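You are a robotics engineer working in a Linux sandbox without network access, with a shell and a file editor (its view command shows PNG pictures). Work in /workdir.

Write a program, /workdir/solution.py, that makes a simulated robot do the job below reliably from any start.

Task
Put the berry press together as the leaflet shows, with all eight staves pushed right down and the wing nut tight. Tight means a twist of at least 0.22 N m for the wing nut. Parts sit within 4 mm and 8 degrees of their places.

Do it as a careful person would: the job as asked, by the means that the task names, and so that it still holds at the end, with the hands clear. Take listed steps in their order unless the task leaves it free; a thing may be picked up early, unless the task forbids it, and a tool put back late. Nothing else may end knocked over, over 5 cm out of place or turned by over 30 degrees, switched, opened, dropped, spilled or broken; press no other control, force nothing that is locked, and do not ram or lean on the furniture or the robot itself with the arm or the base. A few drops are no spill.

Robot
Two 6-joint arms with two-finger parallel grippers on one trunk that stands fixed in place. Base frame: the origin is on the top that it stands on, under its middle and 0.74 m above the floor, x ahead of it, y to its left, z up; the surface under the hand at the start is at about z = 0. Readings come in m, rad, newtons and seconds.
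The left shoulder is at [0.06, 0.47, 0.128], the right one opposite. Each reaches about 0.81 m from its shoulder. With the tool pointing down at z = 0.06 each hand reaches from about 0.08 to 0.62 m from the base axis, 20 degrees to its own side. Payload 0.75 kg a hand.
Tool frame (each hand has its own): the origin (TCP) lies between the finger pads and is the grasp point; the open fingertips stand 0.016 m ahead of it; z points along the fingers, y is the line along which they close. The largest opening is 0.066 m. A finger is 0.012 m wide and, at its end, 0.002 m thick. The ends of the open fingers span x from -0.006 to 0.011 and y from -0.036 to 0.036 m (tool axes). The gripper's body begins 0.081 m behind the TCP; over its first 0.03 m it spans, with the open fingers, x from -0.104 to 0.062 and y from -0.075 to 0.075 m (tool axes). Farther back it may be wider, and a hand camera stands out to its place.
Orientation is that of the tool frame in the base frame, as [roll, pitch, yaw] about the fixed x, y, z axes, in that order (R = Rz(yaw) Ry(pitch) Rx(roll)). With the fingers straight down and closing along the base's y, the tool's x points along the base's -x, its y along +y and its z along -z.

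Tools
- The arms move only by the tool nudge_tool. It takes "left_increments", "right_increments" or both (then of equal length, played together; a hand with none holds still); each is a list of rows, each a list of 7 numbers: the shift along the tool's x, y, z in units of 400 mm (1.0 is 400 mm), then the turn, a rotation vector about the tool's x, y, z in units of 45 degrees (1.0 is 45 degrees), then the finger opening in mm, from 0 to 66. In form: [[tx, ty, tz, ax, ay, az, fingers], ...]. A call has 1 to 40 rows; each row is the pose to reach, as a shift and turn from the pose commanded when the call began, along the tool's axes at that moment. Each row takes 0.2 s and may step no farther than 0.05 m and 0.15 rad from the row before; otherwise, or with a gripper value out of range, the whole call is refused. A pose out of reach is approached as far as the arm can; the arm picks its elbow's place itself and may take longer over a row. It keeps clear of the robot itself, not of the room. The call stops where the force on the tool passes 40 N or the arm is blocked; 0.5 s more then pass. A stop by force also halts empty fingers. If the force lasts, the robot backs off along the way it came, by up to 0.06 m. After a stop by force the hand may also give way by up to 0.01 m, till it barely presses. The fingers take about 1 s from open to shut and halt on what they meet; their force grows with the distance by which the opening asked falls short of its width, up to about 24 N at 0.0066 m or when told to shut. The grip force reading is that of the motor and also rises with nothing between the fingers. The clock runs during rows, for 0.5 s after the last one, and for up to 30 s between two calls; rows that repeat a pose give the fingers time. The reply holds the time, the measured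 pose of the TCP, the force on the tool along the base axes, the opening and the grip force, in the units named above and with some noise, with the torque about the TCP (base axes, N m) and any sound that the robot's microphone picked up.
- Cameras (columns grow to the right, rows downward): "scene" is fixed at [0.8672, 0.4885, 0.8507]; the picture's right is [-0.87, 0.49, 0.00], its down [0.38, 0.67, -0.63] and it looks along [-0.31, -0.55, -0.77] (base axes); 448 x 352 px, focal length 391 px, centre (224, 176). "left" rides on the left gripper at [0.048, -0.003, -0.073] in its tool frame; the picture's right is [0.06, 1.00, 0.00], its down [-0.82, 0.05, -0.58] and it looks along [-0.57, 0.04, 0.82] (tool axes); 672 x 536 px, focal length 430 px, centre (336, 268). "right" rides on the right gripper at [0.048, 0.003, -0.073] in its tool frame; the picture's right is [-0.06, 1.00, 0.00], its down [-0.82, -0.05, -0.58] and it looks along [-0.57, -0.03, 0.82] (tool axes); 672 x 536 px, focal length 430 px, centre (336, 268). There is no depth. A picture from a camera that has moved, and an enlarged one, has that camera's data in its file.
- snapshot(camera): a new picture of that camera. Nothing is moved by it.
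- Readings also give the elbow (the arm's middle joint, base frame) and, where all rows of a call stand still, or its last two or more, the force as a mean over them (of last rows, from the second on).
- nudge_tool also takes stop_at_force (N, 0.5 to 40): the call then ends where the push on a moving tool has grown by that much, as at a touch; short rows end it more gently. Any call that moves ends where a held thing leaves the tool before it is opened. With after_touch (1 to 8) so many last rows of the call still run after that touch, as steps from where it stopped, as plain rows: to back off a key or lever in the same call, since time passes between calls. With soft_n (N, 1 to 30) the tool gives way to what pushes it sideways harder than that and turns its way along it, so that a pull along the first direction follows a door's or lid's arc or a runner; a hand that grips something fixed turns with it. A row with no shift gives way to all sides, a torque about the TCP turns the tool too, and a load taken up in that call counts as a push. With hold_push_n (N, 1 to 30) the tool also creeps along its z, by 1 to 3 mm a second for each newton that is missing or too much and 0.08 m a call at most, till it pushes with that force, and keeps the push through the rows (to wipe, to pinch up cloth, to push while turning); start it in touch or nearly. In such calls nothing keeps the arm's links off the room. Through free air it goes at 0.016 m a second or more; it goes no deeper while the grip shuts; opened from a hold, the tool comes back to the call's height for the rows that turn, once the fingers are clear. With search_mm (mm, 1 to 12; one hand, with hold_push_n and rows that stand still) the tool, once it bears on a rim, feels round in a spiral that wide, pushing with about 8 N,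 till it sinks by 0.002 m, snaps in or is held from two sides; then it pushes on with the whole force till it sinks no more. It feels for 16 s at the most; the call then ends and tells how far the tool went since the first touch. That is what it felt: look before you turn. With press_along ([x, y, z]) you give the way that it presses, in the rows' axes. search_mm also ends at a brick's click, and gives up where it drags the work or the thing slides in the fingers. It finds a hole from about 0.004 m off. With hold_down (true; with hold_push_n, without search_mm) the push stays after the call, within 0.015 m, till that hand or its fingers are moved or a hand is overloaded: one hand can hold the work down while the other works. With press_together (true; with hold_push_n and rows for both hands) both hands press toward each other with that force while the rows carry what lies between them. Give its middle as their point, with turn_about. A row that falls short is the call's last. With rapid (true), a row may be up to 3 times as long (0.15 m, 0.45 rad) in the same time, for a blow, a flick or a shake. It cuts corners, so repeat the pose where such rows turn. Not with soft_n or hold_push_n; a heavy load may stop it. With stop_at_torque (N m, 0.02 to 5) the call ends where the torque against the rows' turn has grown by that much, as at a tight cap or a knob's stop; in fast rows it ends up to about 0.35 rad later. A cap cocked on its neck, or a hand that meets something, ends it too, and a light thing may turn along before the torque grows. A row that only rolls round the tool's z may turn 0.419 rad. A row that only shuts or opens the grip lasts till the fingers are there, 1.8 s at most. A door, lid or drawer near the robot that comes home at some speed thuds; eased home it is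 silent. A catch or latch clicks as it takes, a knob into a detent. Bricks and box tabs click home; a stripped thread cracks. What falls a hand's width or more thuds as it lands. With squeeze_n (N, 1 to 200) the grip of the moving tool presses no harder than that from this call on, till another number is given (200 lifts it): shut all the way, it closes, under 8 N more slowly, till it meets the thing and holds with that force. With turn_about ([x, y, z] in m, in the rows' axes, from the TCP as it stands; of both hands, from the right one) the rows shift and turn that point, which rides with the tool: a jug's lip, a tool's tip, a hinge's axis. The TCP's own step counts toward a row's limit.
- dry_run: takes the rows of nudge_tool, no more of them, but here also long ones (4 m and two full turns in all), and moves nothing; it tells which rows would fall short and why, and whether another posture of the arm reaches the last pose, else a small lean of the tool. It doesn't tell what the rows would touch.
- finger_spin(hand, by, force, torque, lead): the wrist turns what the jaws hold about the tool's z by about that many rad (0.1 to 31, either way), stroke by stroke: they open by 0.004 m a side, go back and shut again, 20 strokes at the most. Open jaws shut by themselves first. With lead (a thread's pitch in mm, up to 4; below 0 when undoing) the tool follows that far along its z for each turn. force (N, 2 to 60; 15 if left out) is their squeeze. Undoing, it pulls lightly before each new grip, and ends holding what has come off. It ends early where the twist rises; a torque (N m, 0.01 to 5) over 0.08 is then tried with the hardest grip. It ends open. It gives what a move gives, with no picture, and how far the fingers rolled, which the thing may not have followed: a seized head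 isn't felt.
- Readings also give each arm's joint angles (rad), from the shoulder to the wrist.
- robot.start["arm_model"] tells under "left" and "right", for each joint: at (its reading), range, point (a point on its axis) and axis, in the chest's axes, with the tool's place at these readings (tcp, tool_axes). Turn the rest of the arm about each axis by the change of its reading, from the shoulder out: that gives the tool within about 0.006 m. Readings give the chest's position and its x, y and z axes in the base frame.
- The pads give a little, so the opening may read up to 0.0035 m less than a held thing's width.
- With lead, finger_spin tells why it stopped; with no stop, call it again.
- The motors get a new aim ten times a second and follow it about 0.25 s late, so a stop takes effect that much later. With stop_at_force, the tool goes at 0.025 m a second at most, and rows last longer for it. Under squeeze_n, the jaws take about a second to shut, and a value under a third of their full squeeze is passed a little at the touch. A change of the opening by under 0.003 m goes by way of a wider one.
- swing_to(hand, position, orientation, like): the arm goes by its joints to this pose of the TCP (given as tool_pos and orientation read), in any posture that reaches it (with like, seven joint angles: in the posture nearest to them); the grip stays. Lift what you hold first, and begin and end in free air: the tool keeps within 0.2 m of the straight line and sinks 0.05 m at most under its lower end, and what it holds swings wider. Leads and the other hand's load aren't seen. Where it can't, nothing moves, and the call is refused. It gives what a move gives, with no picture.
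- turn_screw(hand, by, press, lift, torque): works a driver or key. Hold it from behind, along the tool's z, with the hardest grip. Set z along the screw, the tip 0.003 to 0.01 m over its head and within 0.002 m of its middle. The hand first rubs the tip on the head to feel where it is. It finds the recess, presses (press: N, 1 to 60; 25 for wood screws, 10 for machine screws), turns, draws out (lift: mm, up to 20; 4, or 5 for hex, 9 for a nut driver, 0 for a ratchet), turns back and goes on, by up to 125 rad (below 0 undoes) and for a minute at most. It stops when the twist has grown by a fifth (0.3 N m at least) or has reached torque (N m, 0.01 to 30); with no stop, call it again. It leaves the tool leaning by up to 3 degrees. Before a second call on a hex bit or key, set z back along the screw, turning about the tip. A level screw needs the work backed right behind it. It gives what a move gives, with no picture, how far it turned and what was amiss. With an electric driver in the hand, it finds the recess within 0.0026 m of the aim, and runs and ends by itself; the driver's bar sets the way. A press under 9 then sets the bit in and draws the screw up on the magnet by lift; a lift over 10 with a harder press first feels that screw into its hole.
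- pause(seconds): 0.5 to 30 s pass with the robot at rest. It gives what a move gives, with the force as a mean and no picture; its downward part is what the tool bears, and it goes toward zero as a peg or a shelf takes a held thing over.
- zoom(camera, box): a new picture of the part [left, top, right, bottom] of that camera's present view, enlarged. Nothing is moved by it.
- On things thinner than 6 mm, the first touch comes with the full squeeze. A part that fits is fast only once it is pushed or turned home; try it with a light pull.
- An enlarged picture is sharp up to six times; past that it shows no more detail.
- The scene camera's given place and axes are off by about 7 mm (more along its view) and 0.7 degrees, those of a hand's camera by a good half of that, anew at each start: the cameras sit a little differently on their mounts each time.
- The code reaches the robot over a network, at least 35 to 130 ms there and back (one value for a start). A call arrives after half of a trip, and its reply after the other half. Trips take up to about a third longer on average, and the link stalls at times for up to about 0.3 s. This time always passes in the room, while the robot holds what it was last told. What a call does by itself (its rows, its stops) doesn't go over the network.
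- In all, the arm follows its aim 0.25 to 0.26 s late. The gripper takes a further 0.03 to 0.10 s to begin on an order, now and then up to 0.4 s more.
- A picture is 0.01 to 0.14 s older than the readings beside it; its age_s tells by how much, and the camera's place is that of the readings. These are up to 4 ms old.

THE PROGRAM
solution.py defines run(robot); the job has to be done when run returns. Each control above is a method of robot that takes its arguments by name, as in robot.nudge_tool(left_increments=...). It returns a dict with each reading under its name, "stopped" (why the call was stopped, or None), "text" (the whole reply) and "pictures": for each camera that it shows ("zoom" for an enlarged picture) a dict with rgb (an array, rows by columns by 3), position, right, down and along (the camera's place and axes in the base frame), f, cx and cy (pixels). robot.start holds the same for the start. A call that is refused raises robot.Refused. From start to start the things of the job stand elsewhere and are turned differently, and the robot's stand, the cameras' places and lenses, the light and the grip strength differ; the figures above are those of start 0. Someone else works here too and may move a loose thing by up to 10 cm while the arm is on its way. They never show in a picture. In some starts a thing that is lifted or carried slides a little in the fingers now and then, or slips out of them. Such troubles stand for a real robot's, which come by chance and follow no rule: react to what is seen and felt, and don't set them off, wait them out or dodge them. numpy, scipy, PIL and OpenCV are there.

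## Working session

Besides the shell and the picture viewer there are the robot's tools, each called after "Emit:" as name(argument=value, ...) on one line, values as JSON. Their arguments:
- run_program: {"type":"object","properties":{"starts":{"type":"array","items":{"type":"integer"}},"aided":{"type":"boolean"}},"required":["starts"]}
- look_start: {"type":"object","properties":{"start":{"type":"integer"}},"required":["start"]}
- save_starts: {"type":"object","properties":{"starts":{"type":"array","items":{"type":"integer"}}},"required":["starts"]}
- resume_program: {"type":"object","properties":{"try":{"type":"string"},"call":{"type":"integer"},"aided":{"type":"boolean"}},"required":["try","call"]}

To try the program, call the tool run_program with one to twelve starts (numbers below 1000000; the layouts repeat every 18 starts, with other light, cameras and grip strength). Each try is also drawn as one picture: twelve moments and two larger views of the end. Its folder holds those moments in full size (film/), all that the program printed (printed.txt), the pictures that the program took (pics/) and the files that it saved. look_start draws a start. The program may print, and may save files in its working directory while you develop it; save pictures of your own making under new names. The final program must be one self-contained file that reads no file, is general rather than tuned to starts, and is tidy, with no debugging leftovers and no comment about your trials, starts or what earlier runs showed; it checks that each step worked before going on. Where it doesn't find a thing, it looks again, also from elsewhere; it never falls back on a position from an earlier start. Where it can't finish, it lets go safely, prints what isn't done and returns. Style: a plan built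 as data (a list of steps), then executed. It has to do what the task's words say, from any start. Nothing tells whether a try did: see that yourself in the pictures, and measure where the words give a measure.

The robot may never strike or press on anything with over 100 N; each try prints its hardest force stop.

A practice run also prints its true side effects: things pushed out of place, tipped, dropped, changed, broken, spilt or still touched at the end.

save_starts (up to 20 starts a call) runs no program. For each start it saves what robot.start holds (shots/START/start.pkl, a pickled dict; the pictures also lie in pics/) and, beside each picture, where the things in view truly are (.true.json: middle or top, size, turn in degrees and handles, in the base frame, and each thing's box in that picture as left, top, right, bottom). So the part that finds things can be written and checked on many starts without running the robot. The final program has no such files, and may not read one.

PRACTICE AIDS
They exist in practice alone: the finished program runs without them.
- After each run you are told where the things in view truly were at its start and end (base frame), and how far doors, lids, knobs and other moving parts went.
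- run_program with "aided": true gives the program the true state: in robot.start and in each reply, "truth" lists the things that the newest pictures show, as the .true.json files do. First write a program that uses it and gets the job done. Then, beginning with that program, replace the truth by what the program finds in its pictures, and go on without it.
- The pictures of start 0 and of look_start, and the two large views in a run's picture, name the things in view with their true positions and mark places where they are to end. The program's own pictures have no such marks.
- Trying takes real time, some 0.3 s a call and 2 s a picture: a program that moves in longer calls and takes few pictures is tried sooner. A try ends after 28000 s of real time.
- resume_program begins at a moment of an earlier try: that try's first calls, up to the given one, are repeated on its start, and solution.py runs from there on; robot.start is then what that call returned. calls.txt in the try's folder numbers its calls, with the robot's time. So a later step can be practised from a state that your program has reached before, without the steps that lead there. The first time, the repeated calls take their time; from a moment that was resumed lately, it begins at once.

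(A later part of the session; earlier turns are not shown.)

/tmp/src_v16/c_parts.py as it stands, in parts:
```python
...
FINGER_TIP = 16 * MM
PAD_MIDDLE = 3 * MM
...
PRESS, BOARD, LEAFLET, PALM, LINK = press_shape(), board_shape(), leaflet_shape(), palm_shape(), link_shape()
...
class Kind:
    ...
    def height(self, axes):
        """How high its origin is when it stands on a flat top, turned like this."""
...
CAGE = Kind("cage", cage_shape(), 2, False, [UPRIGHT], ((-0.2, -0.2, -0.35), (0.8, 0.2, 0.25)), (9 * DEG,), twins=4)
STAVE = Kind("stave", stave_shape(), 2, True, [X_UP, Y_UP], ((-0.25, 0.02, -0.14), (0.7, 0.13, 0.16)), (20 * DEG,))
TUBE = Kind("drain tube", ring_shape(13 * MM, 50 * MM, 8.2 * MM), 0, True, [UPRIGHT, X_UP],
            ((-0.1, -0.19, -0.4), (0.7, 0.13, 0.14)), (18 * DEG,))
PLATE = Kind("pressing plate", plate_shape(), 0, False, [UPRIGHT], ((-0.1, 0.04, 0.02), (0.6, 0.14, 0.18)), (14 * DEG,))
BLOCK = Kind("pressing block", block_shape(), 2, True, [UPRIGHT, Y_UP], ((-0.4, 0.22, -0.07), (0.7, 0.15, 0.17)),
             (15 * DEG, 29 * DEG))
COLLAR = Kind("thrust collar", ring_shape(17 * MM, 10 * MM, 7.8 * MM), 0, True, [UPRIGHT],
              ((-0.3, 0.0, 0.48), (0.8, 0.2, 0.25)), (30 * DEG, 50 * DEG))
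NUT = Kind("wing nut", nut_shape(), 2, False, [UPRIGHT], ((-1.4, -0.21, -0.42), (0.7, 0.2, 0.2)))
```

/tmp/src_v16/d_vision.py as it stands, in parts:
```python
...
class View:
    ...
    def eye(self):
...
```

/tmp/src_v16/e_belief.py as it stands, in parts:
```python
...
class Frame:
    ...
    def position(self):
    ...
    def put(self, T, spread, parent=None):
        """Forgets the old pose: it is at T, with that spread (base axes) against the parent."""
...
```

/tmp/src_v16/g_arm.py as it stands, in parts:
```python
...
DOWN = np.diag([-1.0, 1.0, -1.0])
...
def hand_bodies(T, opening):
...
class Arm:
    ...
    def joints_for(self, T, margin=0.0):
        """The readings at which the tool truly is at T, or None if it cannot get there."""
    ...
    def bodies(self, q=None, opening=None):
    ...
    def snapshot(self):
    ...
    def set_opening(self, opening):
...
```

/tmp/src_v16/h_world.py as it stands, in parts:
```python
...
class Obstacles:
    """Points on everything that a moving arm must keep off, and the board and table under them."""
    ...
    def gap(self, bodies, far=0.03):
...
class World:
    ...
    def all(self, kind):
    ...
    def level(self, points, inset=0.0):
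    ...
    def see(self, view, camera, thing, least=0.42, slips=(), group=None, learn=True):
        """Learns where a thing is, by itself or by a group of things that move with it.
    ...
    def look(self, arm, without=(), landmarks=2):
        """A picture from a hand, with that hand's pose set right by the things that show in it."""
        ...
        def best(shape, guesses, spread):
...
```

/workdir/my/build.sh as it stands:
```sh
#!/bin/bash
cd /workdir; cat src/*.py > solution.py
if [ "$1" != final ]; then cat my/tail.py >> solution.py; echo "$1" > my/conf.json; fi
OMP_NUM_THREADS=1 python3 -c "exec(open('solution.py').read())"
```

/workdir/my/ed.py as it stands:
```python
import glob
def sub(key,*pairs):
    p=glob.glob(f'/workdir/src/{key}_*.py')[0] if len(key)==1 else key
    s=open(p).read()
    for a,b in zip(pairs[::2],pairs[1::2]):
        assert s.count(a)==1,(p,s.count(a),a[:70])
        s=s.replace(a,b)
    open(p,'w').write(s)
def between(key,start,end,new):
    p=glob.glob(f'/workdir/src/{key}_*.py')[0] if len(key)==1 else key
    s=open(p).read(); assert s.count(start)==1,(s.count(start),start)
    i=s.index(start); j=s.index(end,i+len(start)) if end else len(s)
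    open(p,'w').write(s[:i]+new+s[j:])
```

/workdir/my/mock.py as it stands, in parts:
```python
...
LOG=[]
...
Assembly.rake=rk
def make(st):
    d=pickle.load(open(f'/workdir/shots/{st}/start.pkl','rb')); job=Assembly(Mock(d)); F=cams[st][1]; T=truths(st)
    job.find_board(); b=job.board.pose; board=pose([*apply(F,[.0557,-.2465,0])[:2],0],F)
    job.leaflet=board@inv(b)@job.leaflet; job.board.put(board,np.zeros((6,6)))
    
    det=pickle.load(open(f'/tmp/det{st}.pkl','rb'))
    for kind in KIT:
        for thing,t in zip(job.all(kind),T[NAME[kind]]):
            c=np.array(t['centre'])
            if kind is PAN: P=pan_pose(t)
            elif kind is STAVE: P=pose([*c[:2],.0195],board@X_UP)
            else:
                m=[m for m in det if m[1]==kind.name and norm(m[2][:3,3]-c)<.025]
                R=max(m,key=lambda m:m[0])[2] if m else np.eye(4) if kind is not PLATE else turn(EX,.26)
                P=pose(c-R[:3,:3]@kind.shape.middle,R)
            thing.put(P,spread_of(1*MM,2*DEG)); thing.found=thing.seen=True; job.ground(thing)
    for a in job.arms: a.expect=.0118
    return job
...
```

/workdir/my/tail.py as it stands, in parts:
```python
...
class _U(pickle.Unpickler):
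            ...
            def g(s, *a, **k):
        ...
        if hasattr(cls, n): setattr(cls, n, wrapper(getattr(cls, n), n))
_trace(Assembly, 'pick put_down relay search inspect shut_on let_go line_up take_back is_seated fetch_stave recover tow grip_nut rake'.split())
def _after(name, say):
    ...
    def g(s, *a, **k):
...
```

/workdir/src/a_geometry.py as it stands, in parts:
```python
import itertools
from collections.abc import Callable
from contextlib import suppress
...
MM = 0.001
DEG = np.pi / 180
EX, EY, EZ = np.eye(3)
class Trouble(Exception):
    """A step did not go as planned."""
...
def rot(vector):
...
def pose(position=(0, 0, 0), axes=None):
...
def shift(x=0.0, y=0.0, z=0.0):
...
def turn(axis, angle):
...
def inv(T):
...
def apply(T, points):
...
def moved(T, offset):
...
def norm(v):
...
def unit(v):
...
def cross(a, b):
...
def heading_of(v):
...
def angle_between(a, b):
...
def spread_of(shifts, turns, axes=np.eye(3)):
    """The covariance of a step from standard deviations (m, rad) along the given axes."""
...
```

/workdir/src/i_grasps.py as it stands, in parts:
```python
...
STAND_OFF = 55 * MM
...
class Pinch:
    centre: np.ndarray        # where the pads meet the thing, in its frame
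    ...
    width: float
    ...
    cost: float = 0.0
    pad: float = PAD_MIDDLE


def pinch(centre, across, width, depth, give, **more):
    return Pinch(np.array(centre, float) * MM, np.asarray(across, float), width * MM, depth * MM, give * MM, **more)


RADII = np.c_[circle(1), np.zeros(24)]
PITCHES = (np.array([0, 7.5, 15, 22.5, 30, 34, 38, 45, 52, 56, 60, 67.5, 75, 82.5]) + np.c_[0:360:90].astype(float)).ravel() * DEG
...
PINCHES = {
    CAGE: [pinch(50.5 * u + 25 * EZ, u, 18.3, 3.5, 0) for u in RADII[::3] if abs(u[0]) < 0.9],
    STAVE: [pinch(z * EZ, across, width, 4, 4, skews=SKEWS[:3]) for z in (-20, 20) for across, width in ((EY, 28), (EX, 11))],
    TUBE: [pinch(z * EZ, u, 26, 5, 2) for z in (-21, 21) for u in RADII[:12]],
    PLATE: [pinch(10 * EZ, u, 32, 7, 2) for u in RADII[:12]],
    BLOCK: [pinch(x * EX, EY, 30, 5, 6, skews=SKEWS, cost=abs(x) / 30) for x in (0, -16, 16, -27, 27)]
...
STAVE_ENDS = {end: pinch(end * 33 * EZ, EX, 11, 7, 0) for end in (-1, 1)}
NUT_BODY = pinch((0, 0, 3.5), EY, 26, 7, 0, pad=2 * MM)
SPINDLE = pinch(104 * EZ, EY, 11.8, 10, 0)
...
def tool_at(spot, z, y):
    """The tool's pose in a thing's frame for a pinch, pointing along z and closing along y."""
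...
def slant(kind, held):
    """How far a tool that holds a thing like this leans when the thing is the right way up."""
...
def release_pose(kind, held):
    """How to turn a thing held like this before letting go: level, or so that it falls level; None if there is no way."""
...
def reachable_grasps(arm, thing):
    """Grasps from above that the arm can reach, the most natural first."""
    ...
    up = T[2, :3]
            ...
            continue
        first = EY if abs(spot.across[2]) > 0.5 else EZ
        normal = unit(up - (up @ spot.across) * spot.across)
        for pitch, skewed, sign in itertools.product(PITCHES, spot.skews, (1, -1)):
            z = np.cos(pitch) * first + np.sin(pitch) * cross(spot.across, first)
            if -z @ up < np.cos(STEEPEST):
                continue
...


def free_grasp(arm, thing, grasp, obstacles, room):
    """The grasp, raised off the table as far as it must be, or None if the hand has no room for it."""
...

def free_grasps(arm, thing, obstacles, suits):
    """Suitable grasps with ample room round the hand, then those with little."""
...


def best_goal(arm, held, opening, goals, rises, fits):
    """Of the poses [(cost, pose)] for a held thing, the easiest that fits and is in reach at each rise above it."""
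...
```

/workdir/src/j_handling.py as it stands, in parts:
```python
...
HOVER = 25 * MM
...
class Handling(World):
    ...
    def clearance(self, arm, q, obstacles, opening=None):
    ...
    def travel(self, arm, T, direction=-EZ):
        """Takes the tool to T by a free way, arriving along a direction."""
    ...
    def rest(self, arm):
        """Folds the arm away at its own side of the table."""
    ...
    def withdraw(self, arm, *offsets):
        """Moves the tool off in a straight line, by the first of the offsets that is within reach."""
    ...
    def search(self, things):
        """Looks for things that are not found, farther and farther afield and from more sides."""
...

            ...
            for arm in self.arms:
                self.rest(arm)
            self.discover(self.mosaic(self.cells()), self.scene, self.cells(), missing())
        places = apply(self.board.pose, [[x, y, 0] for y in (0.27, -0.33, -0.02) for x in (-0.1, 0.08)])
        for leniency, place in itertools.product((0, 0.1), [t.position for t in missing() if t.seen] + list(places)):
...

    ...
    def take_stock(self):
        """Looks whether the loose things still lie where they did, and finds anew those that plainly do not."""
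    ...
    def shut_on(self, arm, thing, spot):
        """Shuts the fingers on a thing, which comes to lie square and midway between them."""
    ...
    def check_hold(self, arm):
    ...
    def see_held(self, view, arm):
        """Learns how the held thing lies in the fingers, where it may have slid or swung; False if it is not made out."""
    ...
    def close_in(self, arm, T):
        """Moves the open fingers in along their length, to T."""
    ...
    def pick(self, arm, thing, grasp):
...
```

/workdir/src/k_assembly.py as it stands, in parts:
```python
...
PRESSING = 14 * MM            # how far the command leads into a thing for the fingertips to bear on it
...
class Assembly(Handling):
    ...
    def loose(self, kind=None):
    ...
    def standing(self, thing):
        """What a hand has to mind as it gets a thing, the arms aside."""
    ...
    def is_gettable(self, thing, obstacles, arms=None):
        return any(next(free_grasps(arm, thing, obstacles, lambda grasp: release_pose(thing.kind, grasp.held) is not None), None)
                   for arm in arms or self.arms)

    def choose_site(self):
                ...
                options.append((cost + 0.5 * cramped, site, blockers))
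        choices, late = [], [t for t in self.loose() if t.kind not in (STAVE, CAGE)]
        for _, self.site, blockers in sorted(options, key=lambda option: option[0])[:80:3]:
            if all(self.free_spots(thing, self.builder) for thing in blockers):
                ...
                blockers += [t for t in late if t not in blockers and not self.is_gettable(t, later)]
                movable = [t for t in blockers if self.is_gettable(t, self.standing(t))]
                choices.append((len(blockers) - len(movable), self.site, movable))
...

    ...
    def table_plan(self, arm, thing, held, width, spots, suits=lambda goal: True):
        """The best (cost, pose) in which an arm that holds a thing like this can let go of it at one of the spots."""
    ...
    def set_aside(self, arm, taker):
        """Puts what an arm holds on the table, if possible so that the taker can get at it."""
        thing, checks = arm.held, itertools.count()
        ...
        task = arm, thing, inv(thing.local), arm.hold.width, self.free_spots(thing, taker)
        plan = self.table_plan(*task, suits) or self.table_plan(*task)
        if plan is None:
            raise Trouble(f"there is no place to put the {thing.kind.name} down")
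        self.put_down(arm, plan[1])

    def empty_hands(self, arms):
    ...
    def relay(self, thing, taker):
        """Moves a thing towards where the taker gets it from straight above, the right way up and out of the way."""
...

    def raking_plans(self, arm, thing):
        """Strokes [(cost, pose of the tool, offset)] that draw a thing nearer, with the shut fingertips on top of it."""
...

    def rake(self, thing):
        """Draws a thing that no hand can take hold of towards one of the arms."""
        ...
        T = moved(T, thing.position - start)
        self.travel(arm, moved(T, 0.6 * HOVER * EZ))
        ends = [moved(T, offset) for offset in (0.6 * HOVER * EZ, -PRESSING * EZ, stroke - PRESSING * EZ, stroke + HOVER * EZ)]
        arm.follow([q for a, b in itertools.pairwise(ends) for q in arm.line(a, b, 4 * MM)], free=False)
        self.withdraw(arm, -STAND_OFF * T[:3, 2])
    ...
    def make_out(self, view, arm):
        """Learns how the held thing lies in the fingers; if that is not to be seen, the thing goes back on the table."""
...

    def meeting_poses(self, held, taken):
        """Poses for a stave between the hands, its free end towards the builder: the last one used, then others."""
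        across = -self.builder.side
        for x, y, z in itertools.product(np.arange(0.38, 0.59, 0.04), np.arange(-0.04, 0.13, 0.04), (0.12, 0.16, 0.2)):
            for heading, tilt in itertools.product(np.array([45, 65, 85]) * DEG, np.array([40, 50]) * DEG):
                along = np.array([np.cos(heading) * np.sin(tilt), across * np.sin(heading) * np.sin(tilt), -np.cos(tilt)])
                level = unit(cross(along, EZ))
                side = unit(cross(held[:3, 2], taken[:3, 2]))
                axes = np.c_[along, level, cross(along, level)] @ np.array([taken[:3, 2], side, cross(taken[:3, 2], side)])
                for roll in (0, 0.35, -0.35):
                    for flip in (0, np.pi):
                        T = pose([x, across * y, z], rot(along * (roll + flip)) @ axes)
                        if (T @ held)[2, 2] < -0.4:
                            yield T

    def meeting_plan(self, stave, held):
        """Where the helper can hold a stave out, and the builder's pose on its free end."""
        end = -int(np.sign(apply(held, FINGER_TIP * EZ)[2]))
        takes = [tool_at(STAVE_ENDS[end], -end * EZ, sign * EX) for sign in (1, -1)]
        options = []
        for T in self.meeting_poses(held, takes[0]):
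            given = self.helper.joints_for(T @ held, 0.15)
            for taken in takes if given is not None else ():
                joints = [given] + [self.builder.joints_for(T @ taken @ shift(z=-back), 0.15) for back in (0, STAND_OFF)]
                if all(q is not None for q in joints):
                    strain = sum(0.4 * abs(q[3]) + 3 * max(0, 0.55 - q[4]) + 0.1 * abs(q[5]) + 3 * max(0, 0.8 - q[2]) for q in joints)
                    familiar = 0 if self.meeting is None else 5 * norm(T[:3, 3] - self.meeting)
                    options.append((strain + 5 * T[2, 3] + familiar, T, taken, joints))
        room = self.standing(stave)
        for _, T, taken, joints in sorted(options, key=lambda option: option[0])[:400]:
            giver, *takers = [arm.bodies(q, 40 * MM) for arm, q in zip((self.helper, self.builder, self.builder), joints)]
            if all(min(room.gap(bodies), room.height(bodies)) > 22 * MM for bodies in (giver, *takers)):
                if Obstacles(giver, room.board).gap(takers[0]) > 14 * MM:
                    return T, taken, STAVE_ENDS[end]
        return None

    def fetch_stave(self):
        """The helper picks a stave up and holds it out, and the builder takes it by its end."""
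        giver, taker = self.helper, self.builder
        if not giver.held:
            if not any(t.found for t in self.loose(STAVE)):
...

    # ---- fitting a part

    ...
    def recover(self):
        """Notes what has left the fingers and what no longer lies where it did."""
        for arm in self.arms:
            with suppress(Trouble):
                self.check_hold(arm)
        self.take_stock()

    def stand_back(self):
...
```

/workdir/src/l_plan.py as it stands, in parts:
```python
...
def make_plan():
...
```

View /workdir/my/a.png

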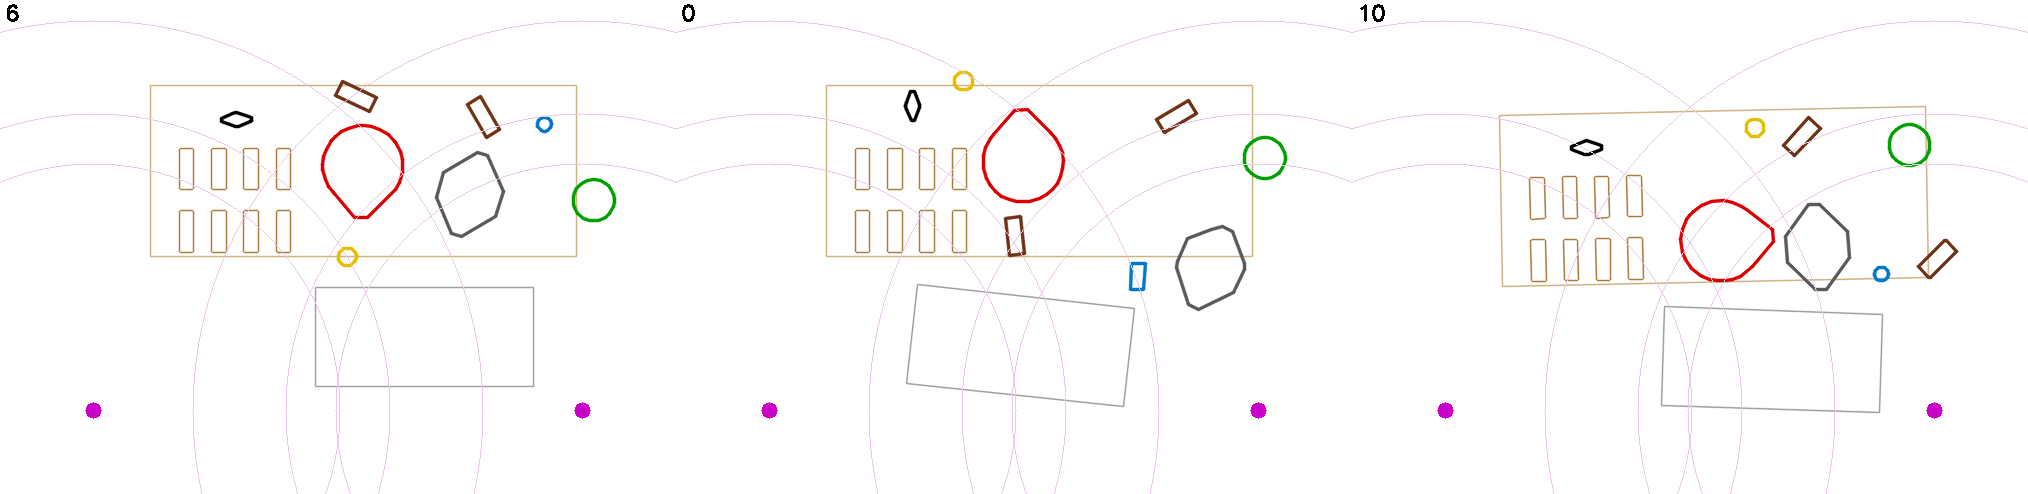

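```bash
cd /workdir/my; cat > e22.py <<'EOF'
from ed import *
between('k','    def raking_plans(self, arm, thing):','    def rake(self, thing):','''    def touching_pose(self, arm, point, stroke, obstacles):
        """The steepest (pitch, pose) in which the shut fingertips can bear on a point and make a stroke from there."""
        outward = heading_of(point - arm.shoulder)
        for pitch, swing in itertools.product(np.arange(10, 66, 2.5) * DEG, np.array([0, 20, -20]) * DEG):
            axes = turn(EZ, outward + swing) @ turn(EY, -pitch) @ pose(axes=DOWN)
            T = shift(*point) @ axes @ shift(-PAD_MIDDLE - 5 * MM, 0, -FINGER_TIP)
            joints = [arm.joints_for(moved(T, offset), 0.02) for offset in (0 * EZ, HOVER * EZ / 2, stroke, -PRESSING * EZ)]
            if all(q is not None for q in joints) and min(self.clearance(arm, q, obstacles, 0) for q in joints[:3]) > 2 * MM:
                return pitch, T
        return None

    def raking_plans(self, arm, thing):
        """Strokes [(cost, pose of the tool, offset)] that draw a thing nearer, with the shut fingertips on top of it."""
        obstacles, outward = self.standing(thing), heading_of(thing.position - arm.shoulder)
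        skin = apply(thing.pose, thing.shape.skin)
        top = np.r_[thing.position[:2], skin[np.linalg.norm((skin - thing.position)[:, :2], axis=1) < 7 * MM, 2].max()]
        face = skin[skin[:, 2] > top[2] - 1 * MM]
        rim = face[np.linalg.norm(face - arm.shoulder, axis=1).argmin()]
        for swing, length in itertools.product(np.array([0, 25, -25, 50, -50]) * DEG, (0.08, 0.04)):
            stroke = rot(EZ * (outward + swing)) @ (-length * EX)
            climbs = self.level(skin + stroke).max() > self.level(skin).max()
            if not climbs and all(obstacles.gap([(thing.shape, moved(thing.pose, k * stroke))]) > 3 * MM for k in (0.5, 1)):
                for share in (0, 0.35, 0.7):
                    touch = self.touching_pose(arm, top + share * (rim - top), stroke, obstacles)
                    if touch:
                        yield touch[0] + share + 0.5 * abs(swing) - 10 * length, touch[1], stroke
                        break

''')
sub('k','''        self.travel(arm, moved(T, 0.6 * HOVER * EZ))
        ends = [moved(T, offset) for offset in (0.6 * HOVER * EZ, -PRESSING * EZ, stroke - PRESSING * EZ, stroke + HOVER * EZ)]
''','''        ends = [moved(T, offset) for offset in (HOVER * EZ / 2, -PRESSING * EZ, stroke - PRESSING * EZ, stroke + HOVER * EZ)]
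        self.travel(arm, ends[0])
''',
'''        choices, late = [], [t for t in self.loose() if t.kind not in (STAVE, CAGE)]
''','''        late = [t for t in self.loose() if t.kind not in (STAVE, CAGE) and self.is_gettable(t, leaflet)]
        choices, is_movable = [], functools.cache(lambda thing: self.is_gettable(thing, self.standing(thing)))
''',
'movable = [t for t in blockers if self.is_gettable(t, self.standing(t))]','movable = list(filter(is_movable, blockers))')
sub('a','import itertools\n','import functools\nimport itertools\n')
EOF
python3 e22.py; ./build.sh '{}'; cat > t5.py <<'EOF'
from mock import *
job=make(6)
for a in job.arms: job.rest(a)
job.helper,job.builder=job.arms
t=max(job.all(BLOCK),key=lambda t:norm(t.position-job.builder.shoulder))
for k in range(2):
  for a in job.arms:
    t0=time.time();print(a.name,[(round(c,2),s.round(2),T[:3,3].round(3)) for c,T,s in job.raking_plans(a,t)],time.time()-t0)
  job.pan.put(shift(.43,-.32,.014),np.eye(6)*1e-6)
  for s in job.all(STAVE)+[job.cage]: s.found=False
EOF
export OMP_NUM_THREADS=1; python3 t5.py; python3 mock.py 6
```

```text
left [(np.float64(1.26), array([-0.03,  0.03,  0.  ]), array([ 0.659, -0.002,  0.046])), (np.float64(1.48), array([-0.02,  0.04,  0.  ]), array([ 0.659, -0.002,  0.046])), (np.float64(1.3), array([-0.  ,  0.08,  0.  ]), array([ 0.659, -0.002,  0.046])), (np.float64(1.7), array([-0.  ,  0.04,  0.  ]), array([ 0.659, -0.002,  0.046]))] 0.679668664932251
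right [] 7.226344585418701
left [(np.float64(1.03), array([-0.06,  0.05,  0.  ]), array([ 0.655, -0.004,  0.044])), (np.float64(1.26), array([-0.03,  0.03,  0.  ]), array([ 0.659, -0.002,  0.046])), (np.float64(1.25), array([-0.08,  0.02,  0.  ]), array([ 0.655, -0.004,  0.044])), (np.float64(1.48), array([-0.04,  0.01,  0.  ]), array([ 0.659, -0.002,  0.046])), (np.float64(1.25), array([-0.03,  0.07,  0.  ]), array([ 0.655, -0.004,  0.044])), (np.float64(1.48), array([-0.02,  0.04,  0.  ]), array([ 0.659, -0.002,  0.046])), (np.float64(1.3), array([-0.08, -0.01,  0.  ]), array([ 0.659, -0.002,  0.046])), (np.float64(1.7), array([-0.04, -0.01,  0.  ]), array([ 0.659, -0.002,  0.046])), (np.float64(1.3), array([-0.  ,  0.08,  0.  ]), array([ 0.659, -0.002,  0.046])), (np.float64(1.7), array([-0.  ,  0.04,  0.  ]), array([ 0.659, -0.002,  0.046]))] 0.751518726348877
right [] 9.688689947128296
Still running in the background as job /tmp/bash_jobs.1000/aa0b2219ac15 (pid 4751).
```

```bash
cd /workdir/my; kill -- -$(cat /tmp/bash_jobs.1000/aa0b2219ac15/pid); cat > e23.py <<'EOF'
from ed import *
between('k','    def touching_pose(self','    def rake(self, thing):','''    def touching_pose(self, arm, point, obstacles):
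        """The steepest pose in which the shut fingertips can bear on a point, or None."""
        outward = heading_of(point - arm.shoulder)
        for pitch, swing in itertools.product(np.arange(10, 66, 2.5) * DEG, np.array([0, 20, -20]) * DEG):
            axes = turn(EZ, outward + swing) @ turn(EY, -pitch) @ pose(axes=DOWN)
            T = shift(*point) @ axes @ shift(-PAD_MIDDLE - 5 * MM, 0, -FINGER_TIP)
            joints = [arm.joints_for(moved(T, rise * EZ), 0.02) for rise in (0, HOVER, -PRESSING)]
            if all(q is not None for q in joints) and self.clearance(arm, joints[0], obstacles, 0) > 2 * MM:
                return T
        return None

    def raking_plans(self, arm, thing):
        """Strokes [(cost, pose of the tool, offset)] that draw a thing nearer, with the shut fingertips on top of it."""
        obstacles, outward = self.standing(thing), heading_of(thing.position - arm.shoulder)
        skin = apply(thing.pose, thing.shape.skin)
        top = np.r_[thing.position[:2], skin[np.linalg.norm((skin - thing.position)[:, :2], axis=1) < 7 * MM, 2].max()]
        face = skin[skin[:, 2] > top[2] - 1 * MM]
        rim = face[np.linalg.norm(face - arm.shoulder, axis=1).argmin()]
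        touches = [(share, self.touching_pose(arm, top + share * (rim - top), obstacles)) for share in (0, 0.35, 0.7)]
        for (share, T), swing, length in itertools.product(touches, np.array([0, 25, -25, 50, -50]) * DEG, (0.08, 0.04)):
            stroke = rot(EZ * (outward + swing)) @ (-length * EX)
            q = None if T is None else arm.joints_for(moved(T, stroke), 0.02)
            if (q is not None and self.clearance(arm, q, obstacles, 0) > 2 * MM
                    and self.level(skin + stroke).max() <= self.level(skin).max()
                    and all(obstacles.gap([(thing.shape, moved(thing.pose, k * stroke))]) > 3 * MM for k in (0.5, 1))):
                yield T[2, 2] + share + 0.5 * abs(swing) - 10 * length, T, stroke

''')
EOF
python3 e23.py; ./build.sh '{}'; export OMP_NUM_THREADS=1; cat > t6.py <<'EOF'
from mock import *
import cProfile,pstats,signal
def h(*a): raise KeyboardInterrupt
signal.signal(signal.SIGALRM,h); signal.alarm(200)
job=make(int(sys.argv[1]))
for a in job.arms: job.rest(a)
def go():
  try:
    for step in make_plan()[1:2]*2+make_plan()[2:-2]:
        t0=time.time()
        try: step.do(job,*step.arguments)
        except Trouble as e: LOG.append(str(e))
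        print(step.name,'%.0f'%(time.time()-t0),LOG,flush=True); LOG.clear()
  except KeyboardInterrupt: print(LOG); traceback.print_exc(limit=12)
go()
EOF
python3 t6.py 6 2>&1 | grep -v "^    \|stave" | cut -c1-250
```

```text
bring the pan within reach 9 ['R:cage(t0 s0)', '->0.61,-0.54']
bring the pan within reach 6 []
fit the cage 1 ['R:cage(t0 s0)']
fit the drain tube 3 ['R:tube(t0 s0)']
fit the pressing plate 1 ['R:plate(t4 s8)']
fit the lower block 5 ['R:block(t15 s15)']
Traceback (most recent call last):
  File "/workdir/my/t6.py", line 11, in go
  File "/workdir/src/k_assembly.py", line 523, in fit_part
  File "/workdir/src/k_assembly.py", line 346, in fetch
  File "/workdir/src/k_assembly.py", line 198, in relay
  File "/workdir/src/k_assembly.py", line 167, in set_aside
  File "/workdir/src/k_assembly.py", line 156, in table_plan
  File "/workdir/src/i_grasps.py", line 144, in best_goal
  File "/workdir/src/i_grasps.py", line 144, in <genexpr>
  File "/workdir/src/k_assembly.py", line 152, in fits
  File "/workdir/src/k_assembly.py", line 164, in suits
  File "/workdir/src/k_assembly.py", line 83, in is_gettable
  File "/workdir/src/k_assembly.py", line 83, in <genexpr>
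KeyboardInterrupt
['RAKE pressing block [-0.03  0.03  0.  ]', 'RAKE pressing block [-0.06  0.05  0.  ]', 'L:block(t38 s38)']
```

```bash
cd /workdir/my; cat > e24.py <<'EOF'
from ed import *
between('i','def free_grasps(arm, thing, obstacles, suits):','def best_goal','''def free_grasps(arm, thing, obstacles, suits, most=120):
    """Suitable grasps with ample room round the hand, then those with little; of many, a sample is tried."""
    grasps = list(filter(suits, reachable_grasps(arm, thing)))
    grasps = grasps[:most // 2] + grasps[most // 2::max(1, 2 * len(grasps) // most - 1)]
    for room, narrower, higher in np.array([[7, 0, 0], [2.5, 7, 0], [1.5, 10, 2]]) * MM:
        for grasp in filter(suits, grasps):
            spot = replace(grasp.pinch, give=grasp.pinch.give + higher)
            free = free_grasp(arm, thing, replace(grasp, pinch=spot, opening=grasp.opening - narrower), obstacles, room)
            if free:
                yield free


''')
sub('k','''        return any(next(free_grasps(arm, thing, obstacles, lambda grasp: release_pose(thing.kind, grasp.held) is not None), None)
                   for arm in arms or self.arms)''','''        return any(next(free_grasps(arm, thing, obstacles, lambda g: release_pose(thing.kind, g.held) is not None, 24), None)
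                   for arm in arms or self.arms)''')
EOF
python3 e24.py; ./build.sh '{}'; export OMP_NUM_THREADS=1; python3 t6.py 6 2>&1 | grep -v "^    \|stave" | cut -c1-250
```

```text
bring the pan within reach 11 ['R:cage(t0 s0)', '->0.61,-0.54']
bring the pan within reach 5 []
fit the cage 1 ['R:cage(t0 s0)']
fit the drain tube 3 ['R:tube(t0 s0)']
fit the pressing plate 1 ['R:plate(t4 s8)']
fit the lower block 4 ['R:block(t15 s15)']
fit the upper block 76 ['RAKE pressing block [-0.03  0.03  0.  ]', 'RAKE pressing block [-0.06  0.05  0.  ]', 'L:block(t38 s38)', '->0.45,-0.11', 'L:block(t34 s34)', '->0.40,-0.12', 'L:block(t30 s30)', '->0.42,-0.08', 'the pressing block cannot be ta
Traceback (most recent call last):
  File "/workdir/my/t6.py", line 11, in go
  File "/workdir/src/k_assembly.py", line 523, in fit_part
  File "/workdir/src/k_assembly.py", line 346, in fetch
  File "/workdir/src/k_assembly.py", line 198, in relay
  File "/workdir/src/k_assembly.py", line 166, in set_aside
  File "/workdir/src/k_assembly.py", line 135, in free_spots
  File "/workdir/src/k_assembly.py", line 115, in works_at
  File "/workdir/src/h_world.py", line 19, in gap
  File "/workdir/src/h_world.py", line 19, in <genexpr>
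  File "/workdir/src/b_shapes.py", line 87, in distance
  File "/workdir/my/t6.py", line 3, in h
KeyboardInterrupt
['L:collar(t0 s0)', '->0.39,0.03', 'L:collar(t7 s8)', '->0.43,0.03', 'L:collar(t23 s23)', '->0.48,-0.02', 'L:collar(t38 s38)']
```

```bash
cd /workdir/my; cat > t7.py <<'EOF'
from mock import *
job=make(6)
job.helper,job.builder=job.arms
for a in job.arms: job.rest(a)
a=job.builder
L=Obstacles([(LEAFLET,job.leaflet)],job.board.pose); P=Obstacles([(PRESS,shift(.43,-.32,.014))],job.board.pose)
print(job.leaflet.round(3))
for pitch in (0,25,45):
  print('pitch',pitch,'   y: ',np.arange(0.06,-.26,-.04).round(2))
  for x in np.arange(.62,.29,-.04):
    row=[]
    for y in np.arange(0.06,-.26,-.04):
        p=np.array([x,y,.034]); T=pose(p,turn(EZ,heading_of(p-a.shoulder))@turn(EY,-pitch*DEG)@pose(axes=DOWN)); q=a.joints_for(T,.03)
        row.append('   -   ' if q is None else '%3d/%3d'%(L.gap(a.bodies(q))*1e3,P.gap(a.bodies(q))*1e3))
    print('%.2f'%x,' '.join(row))
EOF
OMP_NUM_THREADS=1 python3 t7.py
```

```text
[[ 1.    -0.001  0.     0.297]
 [ 0.001  1.     0.    -0.167]
 [-0.    -0.     1.     0.   ]
 [ 0.     0.     0.     1.   ]]
pitch 0    y:  [ 0.06  0.02 -0.02 -0.06 -0.1  -0.14 -0.18 -0.22]
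0.62    -       -       -       -       -       -       -       -   
0.58    -       -       -       -       -       -       -    -14/ 18
0.54    -       -       -       -       -    -37/ 30 -24/ 23 -11/  2
0.50    -       -       -       -    -37/ 30 -34/ 30 -23/ 10 -11/ -3
0.46    -       -       -    -40/ 30 -34/ 30 -35/ 21 -23/  0 -12/-10
0.42    -       -    -37/ 30 -38/ 30 -35/ 30 -34/ 14 -20/ -2  -5/-15
0.38    -    -38/ 30 -38/ 30 -37/ 30 -37/ 30 -25/ 14 -10/ -1   2/-10
0.34    -    -38/ 30 -40/ 30 -30/ 30 -22/ 30 -11/ 27   4/ 12  16/-10
0.30 -38/ 30 -39/ 30 -24/ 30 -14/ 30  -7/ 30  -7/ 30  -7/ 27  -4/ 12
pitch 25    y:  [ 0.06  0.02 -0.02 -0.06 -0.1  -0.14 -0.18 -0.22]
0.62    -       -       -       -    -36/ 22 -23/ 26 -13/ 25  -2/ 24
0.58    -       -       -    -38/ 30 -32/ 30 -23/ 30 -12/ 15  -2/ -3
0.54    -       -    -40/ 30 -40/ 30 -31/ 30 -21/ 23 -12/  0  -2/ -8
0.50    -    -35/ 30 -36/ 30 -40/ 30 -31/ 30 -21/  9  -9/ -8   2/-22
0.46 -36/ 30 -36/ 30 -39/ 30 -40/ 30 -29/ 26 -14/ -1   0/-15  11/-17
0.42 -38/ 30 -35/ 30 -39/ 30 -31/ 30 -16/ 22  -2/ -1   9/-17  19/-17
0.38 -38/ 30 -34/ 30 -23/ 30 -16/ 30  -2/ 29  11/  2  20/ -7  25/-17
0.34 -30/ 30 -19/ 30 -11/ 30  -3/ 30  -1/ 30  -2/ 23  -1/  2  -1/ -7
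0.30 -15/ 30 -17/ 30 -16/ 30 -14/ 30 -16/ 30 -15/ 30 -17/ 27 -17/ 11
pitch 45    y:  [ 0.06  0.02 -0.02 -0.06 -0.1  -0.14 -0.18 -0.22]
0.62    -       -    -38/ 30 -37/ 30 -26/ 23 -17/  6  -8/ -9    -   
0.58    -    -39/ 30 -35/ 30 -35/ 30 -25/ 24    -       -       -   
0.54 -38/ 30 -40/ 30 -36/ 30 -35/ 30    -       -       -       -   
0.50 -37/ 30 -39/ 30 -36/ 30    -       -       -       -       -   
0.46 -37/ 30 -38/ 30    -       -       -       -       -       -   
0.42 -39/ 30    -       -       -       -       -       -       -   
0.38    -       -       -       -       -       -       -       -   
0.34    -       -       -       -       -       -       -       -   
0.30    -       -       -       -       -       -       -       -   
```

```bash
cd /workdir/my; cat > e25.py <<'EOF'
from ed import *
sub('i','''        first = EY if abs(spot.across[2]) > 0.5 else EZ
        normal = unit(up - (up @ spot.across) * spot.across)
        for pitch, skewed, sign in itertools.product(PITCHES, spot.skews, (1, -1)):
            z = np.cos(pitch) * first + np.sin(pitch) * cross(spot.across, first)
''','''        normal = unit(up - (up @ spot.across) * spot.across)
        for z, skewed, sign in itertools.product(spot.directions(), spot.skews, (1, -1)):
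''',
'''    pad: float = PAD_MIDDLE

''','''    pad: float = PAD_MIDDLE

    def directions(self):
        """The ways in which the fingers may point."""
        first = EY if abs(self.across[2]) > 0.5 else EZ
        return np.outer(np.cos(PITCHES), first) + np.outer(np.sin(PITCHES), cross(self.across, first))

''',
'''NUT_BODY =''','''NUT_WINGS = [pinch((x, 0, 9), EY, 6.5, 5, 0) for x in (-21, 21)]
NUT_BODY =''',
'''def best_goal(''','''def ways_to_take(kind, held, width):
    """Pinches [(pinch, tool's pose in the thing's frame)] for taking a thing out of a hand that holds it like this."""
    if kind is STAVE:
        end = -int(np.sign(apply(held, FINGER_TIP * EZ)[2]))
        ways = [(STAVE_ENDS[end], -end * EZ)]
    else:
        ways = [(spot, z) for spot in (NUT_WINGS if kind is NUT else PINCHES[kind]) for z in spot.directions()
                if 65 * DEG < angle_between(z, held[:3, 2]) < 112 * DEG]

    def sweep(T, shut):
        return hand_bodies(T, shut) + hand_bodies(T, shut + 18 * MM) + hand_bodies(T @ shift(z=-20 * MM), shut + 18 * MM)

    giver, found = Obstacles(sweep(held, width), None), []
    for (spot, z), sign in itertools.product(ways, (1, -1)):
        taken = tool_at(spot, z, sign * spot.across)
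        if kind is STAVE or release_pose(kind, taken) is not None:
            gap = giver.gap(sweep(taken, spot.width))
            if gap > 4 * MM:
                found.append((0.2 * spot.cost + 0.2 * slant(kind, taken) - 100 * min(gap, 14 * MM), spot, taken))
    return [way[1:] for way in sorted(found, key=lambda way: way[0])]


def best_goal(''')
between('k','    def meeting_poses(self, held, taken):','    # ---- fitting a part','''    def meeting_poses(self, held, taken):
        """Poses for a thing between the hands, with the builder's tool slanting down to it from its own side."""
        across = -self.builder.side
        side = unit(cross(held[:3, 2], taken[:3, 2]))
        for heading, tilt in itertools.product(np.array([45, 65, 85]) * DEG, np.array([40, 50]) * DEG):
            along = np.array([np.cos(heading) * np.sin(tilt), across * np.sin(heading) * np.sin(tilt), -np.cos(tilt)])
            level = unit(cross(along, EZ))
            axes = np.c_[along, level, cross(along, level)] @ np.array([taken[:3, 2], side, cross(taken[:3, 2], side)])
            for roll in (0, 0.35, -0.35, np.pi, np.pi + 0.35, np.pi - 0.35):
                turned = rot(along * roll) @ axes
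                if turned[2] @ held[:3, 2] < -0.4:
                    for x, y, z in itertools.product(np.arange(0.38, 0.59, 0.04), np.arange(-0.12, 0.13, 0.04), (0.12, 0.16, 0.2)):
                        yield pose([x, across * y, z], turned)

    def meeting_plan(self, thing, held, width):
        """Where the helper can hold a thing out, and the builder's pose and pinch on it; the last place used is liked best."""
        room, ways = self.standing(thing), ways_to_take(thing.kind, held, width)
        for batch in (ways[:2], ways[2:10:2], ways[10:60:8]):
            options = []
            for spot, taken in batch:
                for T in self.meeting_poses(held, taken):
                    joints = [self.helper.joints_for(T @ held, 0.15)]
                    joints += [self.builder.joints_for(T @ taken @ shift(z=-back), 0.15) for back in (0, STAND_OFF) if joints[0] is not None]
                    if all(q is not None for q in joints):
                        strain = sum(0.4 * abs(q[3]) + 3 * max(0, 0.55 - q[4]) + 0.1 * abs(q[5]) + 3 * max(0, 0.8 - q[2]) for q in joints)
                        familiar = 0 if self.meeting is None else 5 * norm(T[:3, 3] - self.meeting)
                        options.append((strain + 5 * T[2, 3] + familiar, T, taken, spot, joints))
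            for _, T, taken, spot, joints in sorted(options, key=lambda option: option[0])[:400]:
                postures = [arm.bodies(q, 40 * MM) for arm, q in zip((self.helper, self.builder, self.builder), joints)]
                if all(min(room.gap(bodies), room.height(bodies)) > 22 * MM for bodies in postures):
                    return T, taken, spot
        return None

    def hand_over(self):
        """The helper holds out what it has, and the builder takes it; False if the two hands cannot meet on it."""
        giver, taker, thing = self.helper, self.builder, self.helper.held
        plan = self.meeting_plan(thing, inv(thing.local), giver.hold.width)
        if plan is None:
            return False
        T, taken, spot = plan
        self.meeting = T[:3, 3]
        self.travel(giver, T @ inv(thing.local))
        self.make_out(self.look(giver, landmarks=0), giver)
        taker.opening = spot.width + 18 * MM
        self.travel(taker, thing.pose @ taken @ shift(z=-STAND_OFF), (thing.pose @ taken)[:3, 2])
        if not self.see(taker.snapshot(), taker.camera, thing, 0.42, [spread_of(2 * MM, 4 * DEG)]):
            self.withdraw(taker, -STAND_OFF * taker.pose[:3, 2])
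            raise Trouble(f"the {taker.name} hand does not see the {thing.kind.name} that is held out")
        self.close_in(taker, thing.pose @ taken)
        self.shut_on(taker, thing, spot)
        giver.held = None
        giver.set_opening(giver.hold.width + 18 * MM)
        self.withdraw(giver, -0.06 * giver.pose[:3, 2])
        self.see_held(taker.snapshot(), taker)
        return True

    def fetch_stave(self):
        """The helper picks a stave up and holds it out, and the builder takes it by its end."""
        giver = self.helper
        if not giver.held:
            if not any(t.found for t in self.loose(STAVE)):
                self.search(self.loose(STAVE)[:1])
            stave = min((t for t in self.loose(STAVE) if t.found), key=lambda t: norm(t.position - giver.shoulder))
            grasps = free_grasps(giver, stave, self.standing(stave), lambda g: g.held[2, 0] * g.pinch.centre[2] < 0)
            grasp = next((g for g in itertools.islice(grasps, 6) if self.meeting_plan(stave, g.held, g.pinch.width)), None)
            if grasp is None:
                self.relay(stave, giver)
                raise Trouble("a stave had to be moved first")
            self.pick(giver, stave, grasp)
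        if not self.hand_over():
            self.set_aside(giver, giver)
            raise Trouble("the stave cannot be handed over as it is held")

''')
sub('k','''        """Puts what an arm holds on the table, if possible so that the taker can get at it."""''',
'''        """Puts what an arm holds on the table so that the taker can get at it, if need be by way of the taker's hand."""''',
'''        plan = self.table_plan(*task, suits) or self.table_plan(*task)
        if plan is None:''','''        plan = self.table_plan(*task, suits)
        if plan is None and arm is self.helper and taker is self.builder and not taker.held and self.hand_over():
            return self.set_aside(taker, taker)
        plan = plan or self.table_plan(*task)
        if plan is None:''')
sub('mock.py',"def make(st):","_ho=Assembly.hand_over\ndef ho(w):\n    t=w.helper.held; r=_ho(w)\n    if t.kind is not STAVE: LOG.append('HAND %s %s s%.0f'%(r,t.position.round(2),slant(t.kind,inv(t.local))/DEG))\n    return r\nAssembly.hand_over=ho\ndef make(st):")
sub('tail.py',"fetch_stave recover","fetch_stave hand_over recover")
EOF
python3 e25.py; ./build.sh '{}'; export OMP_NUM_THREADS=1; cat > t7.py <<'EOF'
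from mock import *
for kind,spot,w in ((STAVE,PINCHES[STAVE][0],.028),(BLOCK,PINCHES[BLOCK][0],.03),(COLLAR,PINCHES[COLLAR][0],.034),(NUT,PINCHES[NUT][2],.026),(TUBE,PINCHES[TUBE][12],.026),(PLATE,PINCHES[PLATE][0],.032)):
  for s in (0,25,45):
    first=EX if kind is STAVE else EZ
    z=-np.cos(s*DEG)*first+np.sin(s*DEG)*(EZ if kind is STAVE else cross(spot.across,first))
    held=tool_at(spot,z,spot.across); t0=time.time(); W=ways_to_take(kind,held,w)
    G=Obstacles(hand_bodies(held,w)+hand_bodies(held,w+.018),None)
    print(kind.name,s,len(W),'%.1fs'%(time.time()-t0),[(round(slant(kind,T)/DEG),round(angle_between(T[:3,2],z)/DEG),round(G.gap(hand_bodies(T,p.width)+hand_bodies(T,p.width+.018))*1e3)) for p,T in W[:4]])
EOF
python3 t7.py; python3 t6.py 6 2>&1 | grep -v "^    " | cut -c1-350
```

```text
stave 0 2 0.0s [(0, 90, 30), (0, 90, 30)]
stave 25 2 0.0s [(0, 115, 30), (0, 115, 30)]
stave 45 2 0.0s [(0, 135, 30), (0, 135, 30)]
pressing block 0 74 3.0s [(75, 105, 14), (75, 105, 14), (82, 98, 14), (82, 98, 14)]
pressing block 25 88 3.1s [(82, 108, 14), (82, 108, 14), (75, 100, 13), (75, 100, 13)]
pressing block 45 35 1.8s [(30, 75, 12), (34, 79, 11), (38, 83, 11), (60, 105, 11)]
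thrust collar 0 120 9.3s [(90, 90, 11), (90, 90, 11), (90, 90, 11), (90, 90, 11)]
thrust collar 25 70 8.0s [(90, 111, 9), (90, 111, 9), (90, 111, 9), (90, 111, 9)]
thrust collar 45 22 4.9s [(45, 112, 6), (45, 112, 6), (45, 112, 4), (45, 112, 4)]
wing nut 0 0 0.0s []
wing nut 25 3 0.1s [(52, 77, 7), (60, 85, 7), (56, 81, 7)]
wing nut 45 10 0.2s [(60, 105, 10), (60, 105, 10), (56, 101, 9), (56, 101, 9)]
drain tube 0 234 4.9s [(68, 68, 21), (68, 68, 17), (68, 68, 15), (68, 68, 21)]
drain tube 25 283 4.7s [(45, 110, 26), (45, 110, 24), (45, 111, 23), (45, 111, 22)]
drain tube 45 315 5.8s [(30, 105, 24), (30, 105, 24), (30, 106, 23), (30, 106, 21)]
pressing plate 0 0 0.7s []
pressing plate 25 0 0.8s []
pressing plate 45 0 1.9s []
bring the pan within reach 12 ['R:cage(t0 s0)', '->0.61,-0.54']
bring the pan within reach 8 []
fit the cage 1 ['R:cage(t0 s0)']
fit stave 1 8 []
fit stave 2 5 []
fit stave 3 6 []
fit stave 4 7 []
fit stave 5 7 []
fit stave 6 5 []
fit stave 7 7 []
fit stave 8 6 []
fit the drain tube 3 ['R:tube(t0 s0)']
fit the pressing plate 1 ['R:plate(t4 s8)']
fit the lower block 5 ['R:block(t15 s15)']
fit the upper block 42 ['RAKE pressing block [-0.03  0.03  0.  ]', 'RAKE pressing block [-0.06  0.05  0.  ]', 'L:block(t38 s38)', 'HAND True [ 0.38 -0.04  0.12] s67', '->0.46,-0.53', 'R:block(t0 s0)']
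fit the thrust collar 39 ['L:collar(t23 s23)', 'HAND True [ 0.38 -0.08  0.16] s68', '->0.51,-0.51', 'R:collar(t0 s0)']
  start 28 held/arm at [ 0.38 -0.11  0.18] goal 30 f/arm at [ 0.41 -0.54  0.07] [0.6 0.1 1.9 1.  0.8 1.3] [-0.2  0.7  1.3  0.   2.   0.1]
   0.1 ['2 held/arm at [ 0.38 -0.11  0.24]', '-3 held/block at [ 0.42 -0.37  0.17]', '30 f/arm at [ 0.36 -0.53  0.17]']
   0.27 ['-3 held/arm at [ 0.39 -0.09  0.24]', '22 upper/leaflet at [ 0.38 -0.11  0.45]', '30 f/arm at [ 0.35 -0.53  0.29]']
fit the wing nut 20 ['L:nut(t30 s30)', 'HAND True [ 0.38 -0.08  0.16] s56', '->0.39,-0.53', 'the right arm finds no free way']
```

```bash
cd /workdir/my; cat > e26.py <<'EOF'
from ed import *
sub('k','''            return self.set_aside(taker, taker)
''','''            self.rest(arm)
            return self.set_aside(taker, taker)
''',
'''        """Notes what has left the fingers and what no longer lies where it did."""
        for arm in self.arms:
            with suppress(Trouble):
                self.check_hold(arm)
        self.take_stock()
''','''        """Notes what has left the fingers, takes empty hands out of the way, and looks at the table again."""
        for arm in self.arms:
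            with suppress(Trouble):
                self.check_hold(arm)
            with suppress(Trouble):
                if not arm.held:
                    arm.set_opening(max(arm.opening, 12 * MM))
                    self.rest(arm)
        self.take_stock()
''')
EOF
python3 e26.py; ./build.sh '{}'; free -m; du -sh /workdir/runs; df -h /workdir | tail -1
```

```text
               total        used        free      shared  buff/cache   available
Mem:            3987         379        3565          13         261        3607
Swap:              0           0           0
783M	/workdir/runs
/dev/vda        252G  2.4G   79G   3% /
```

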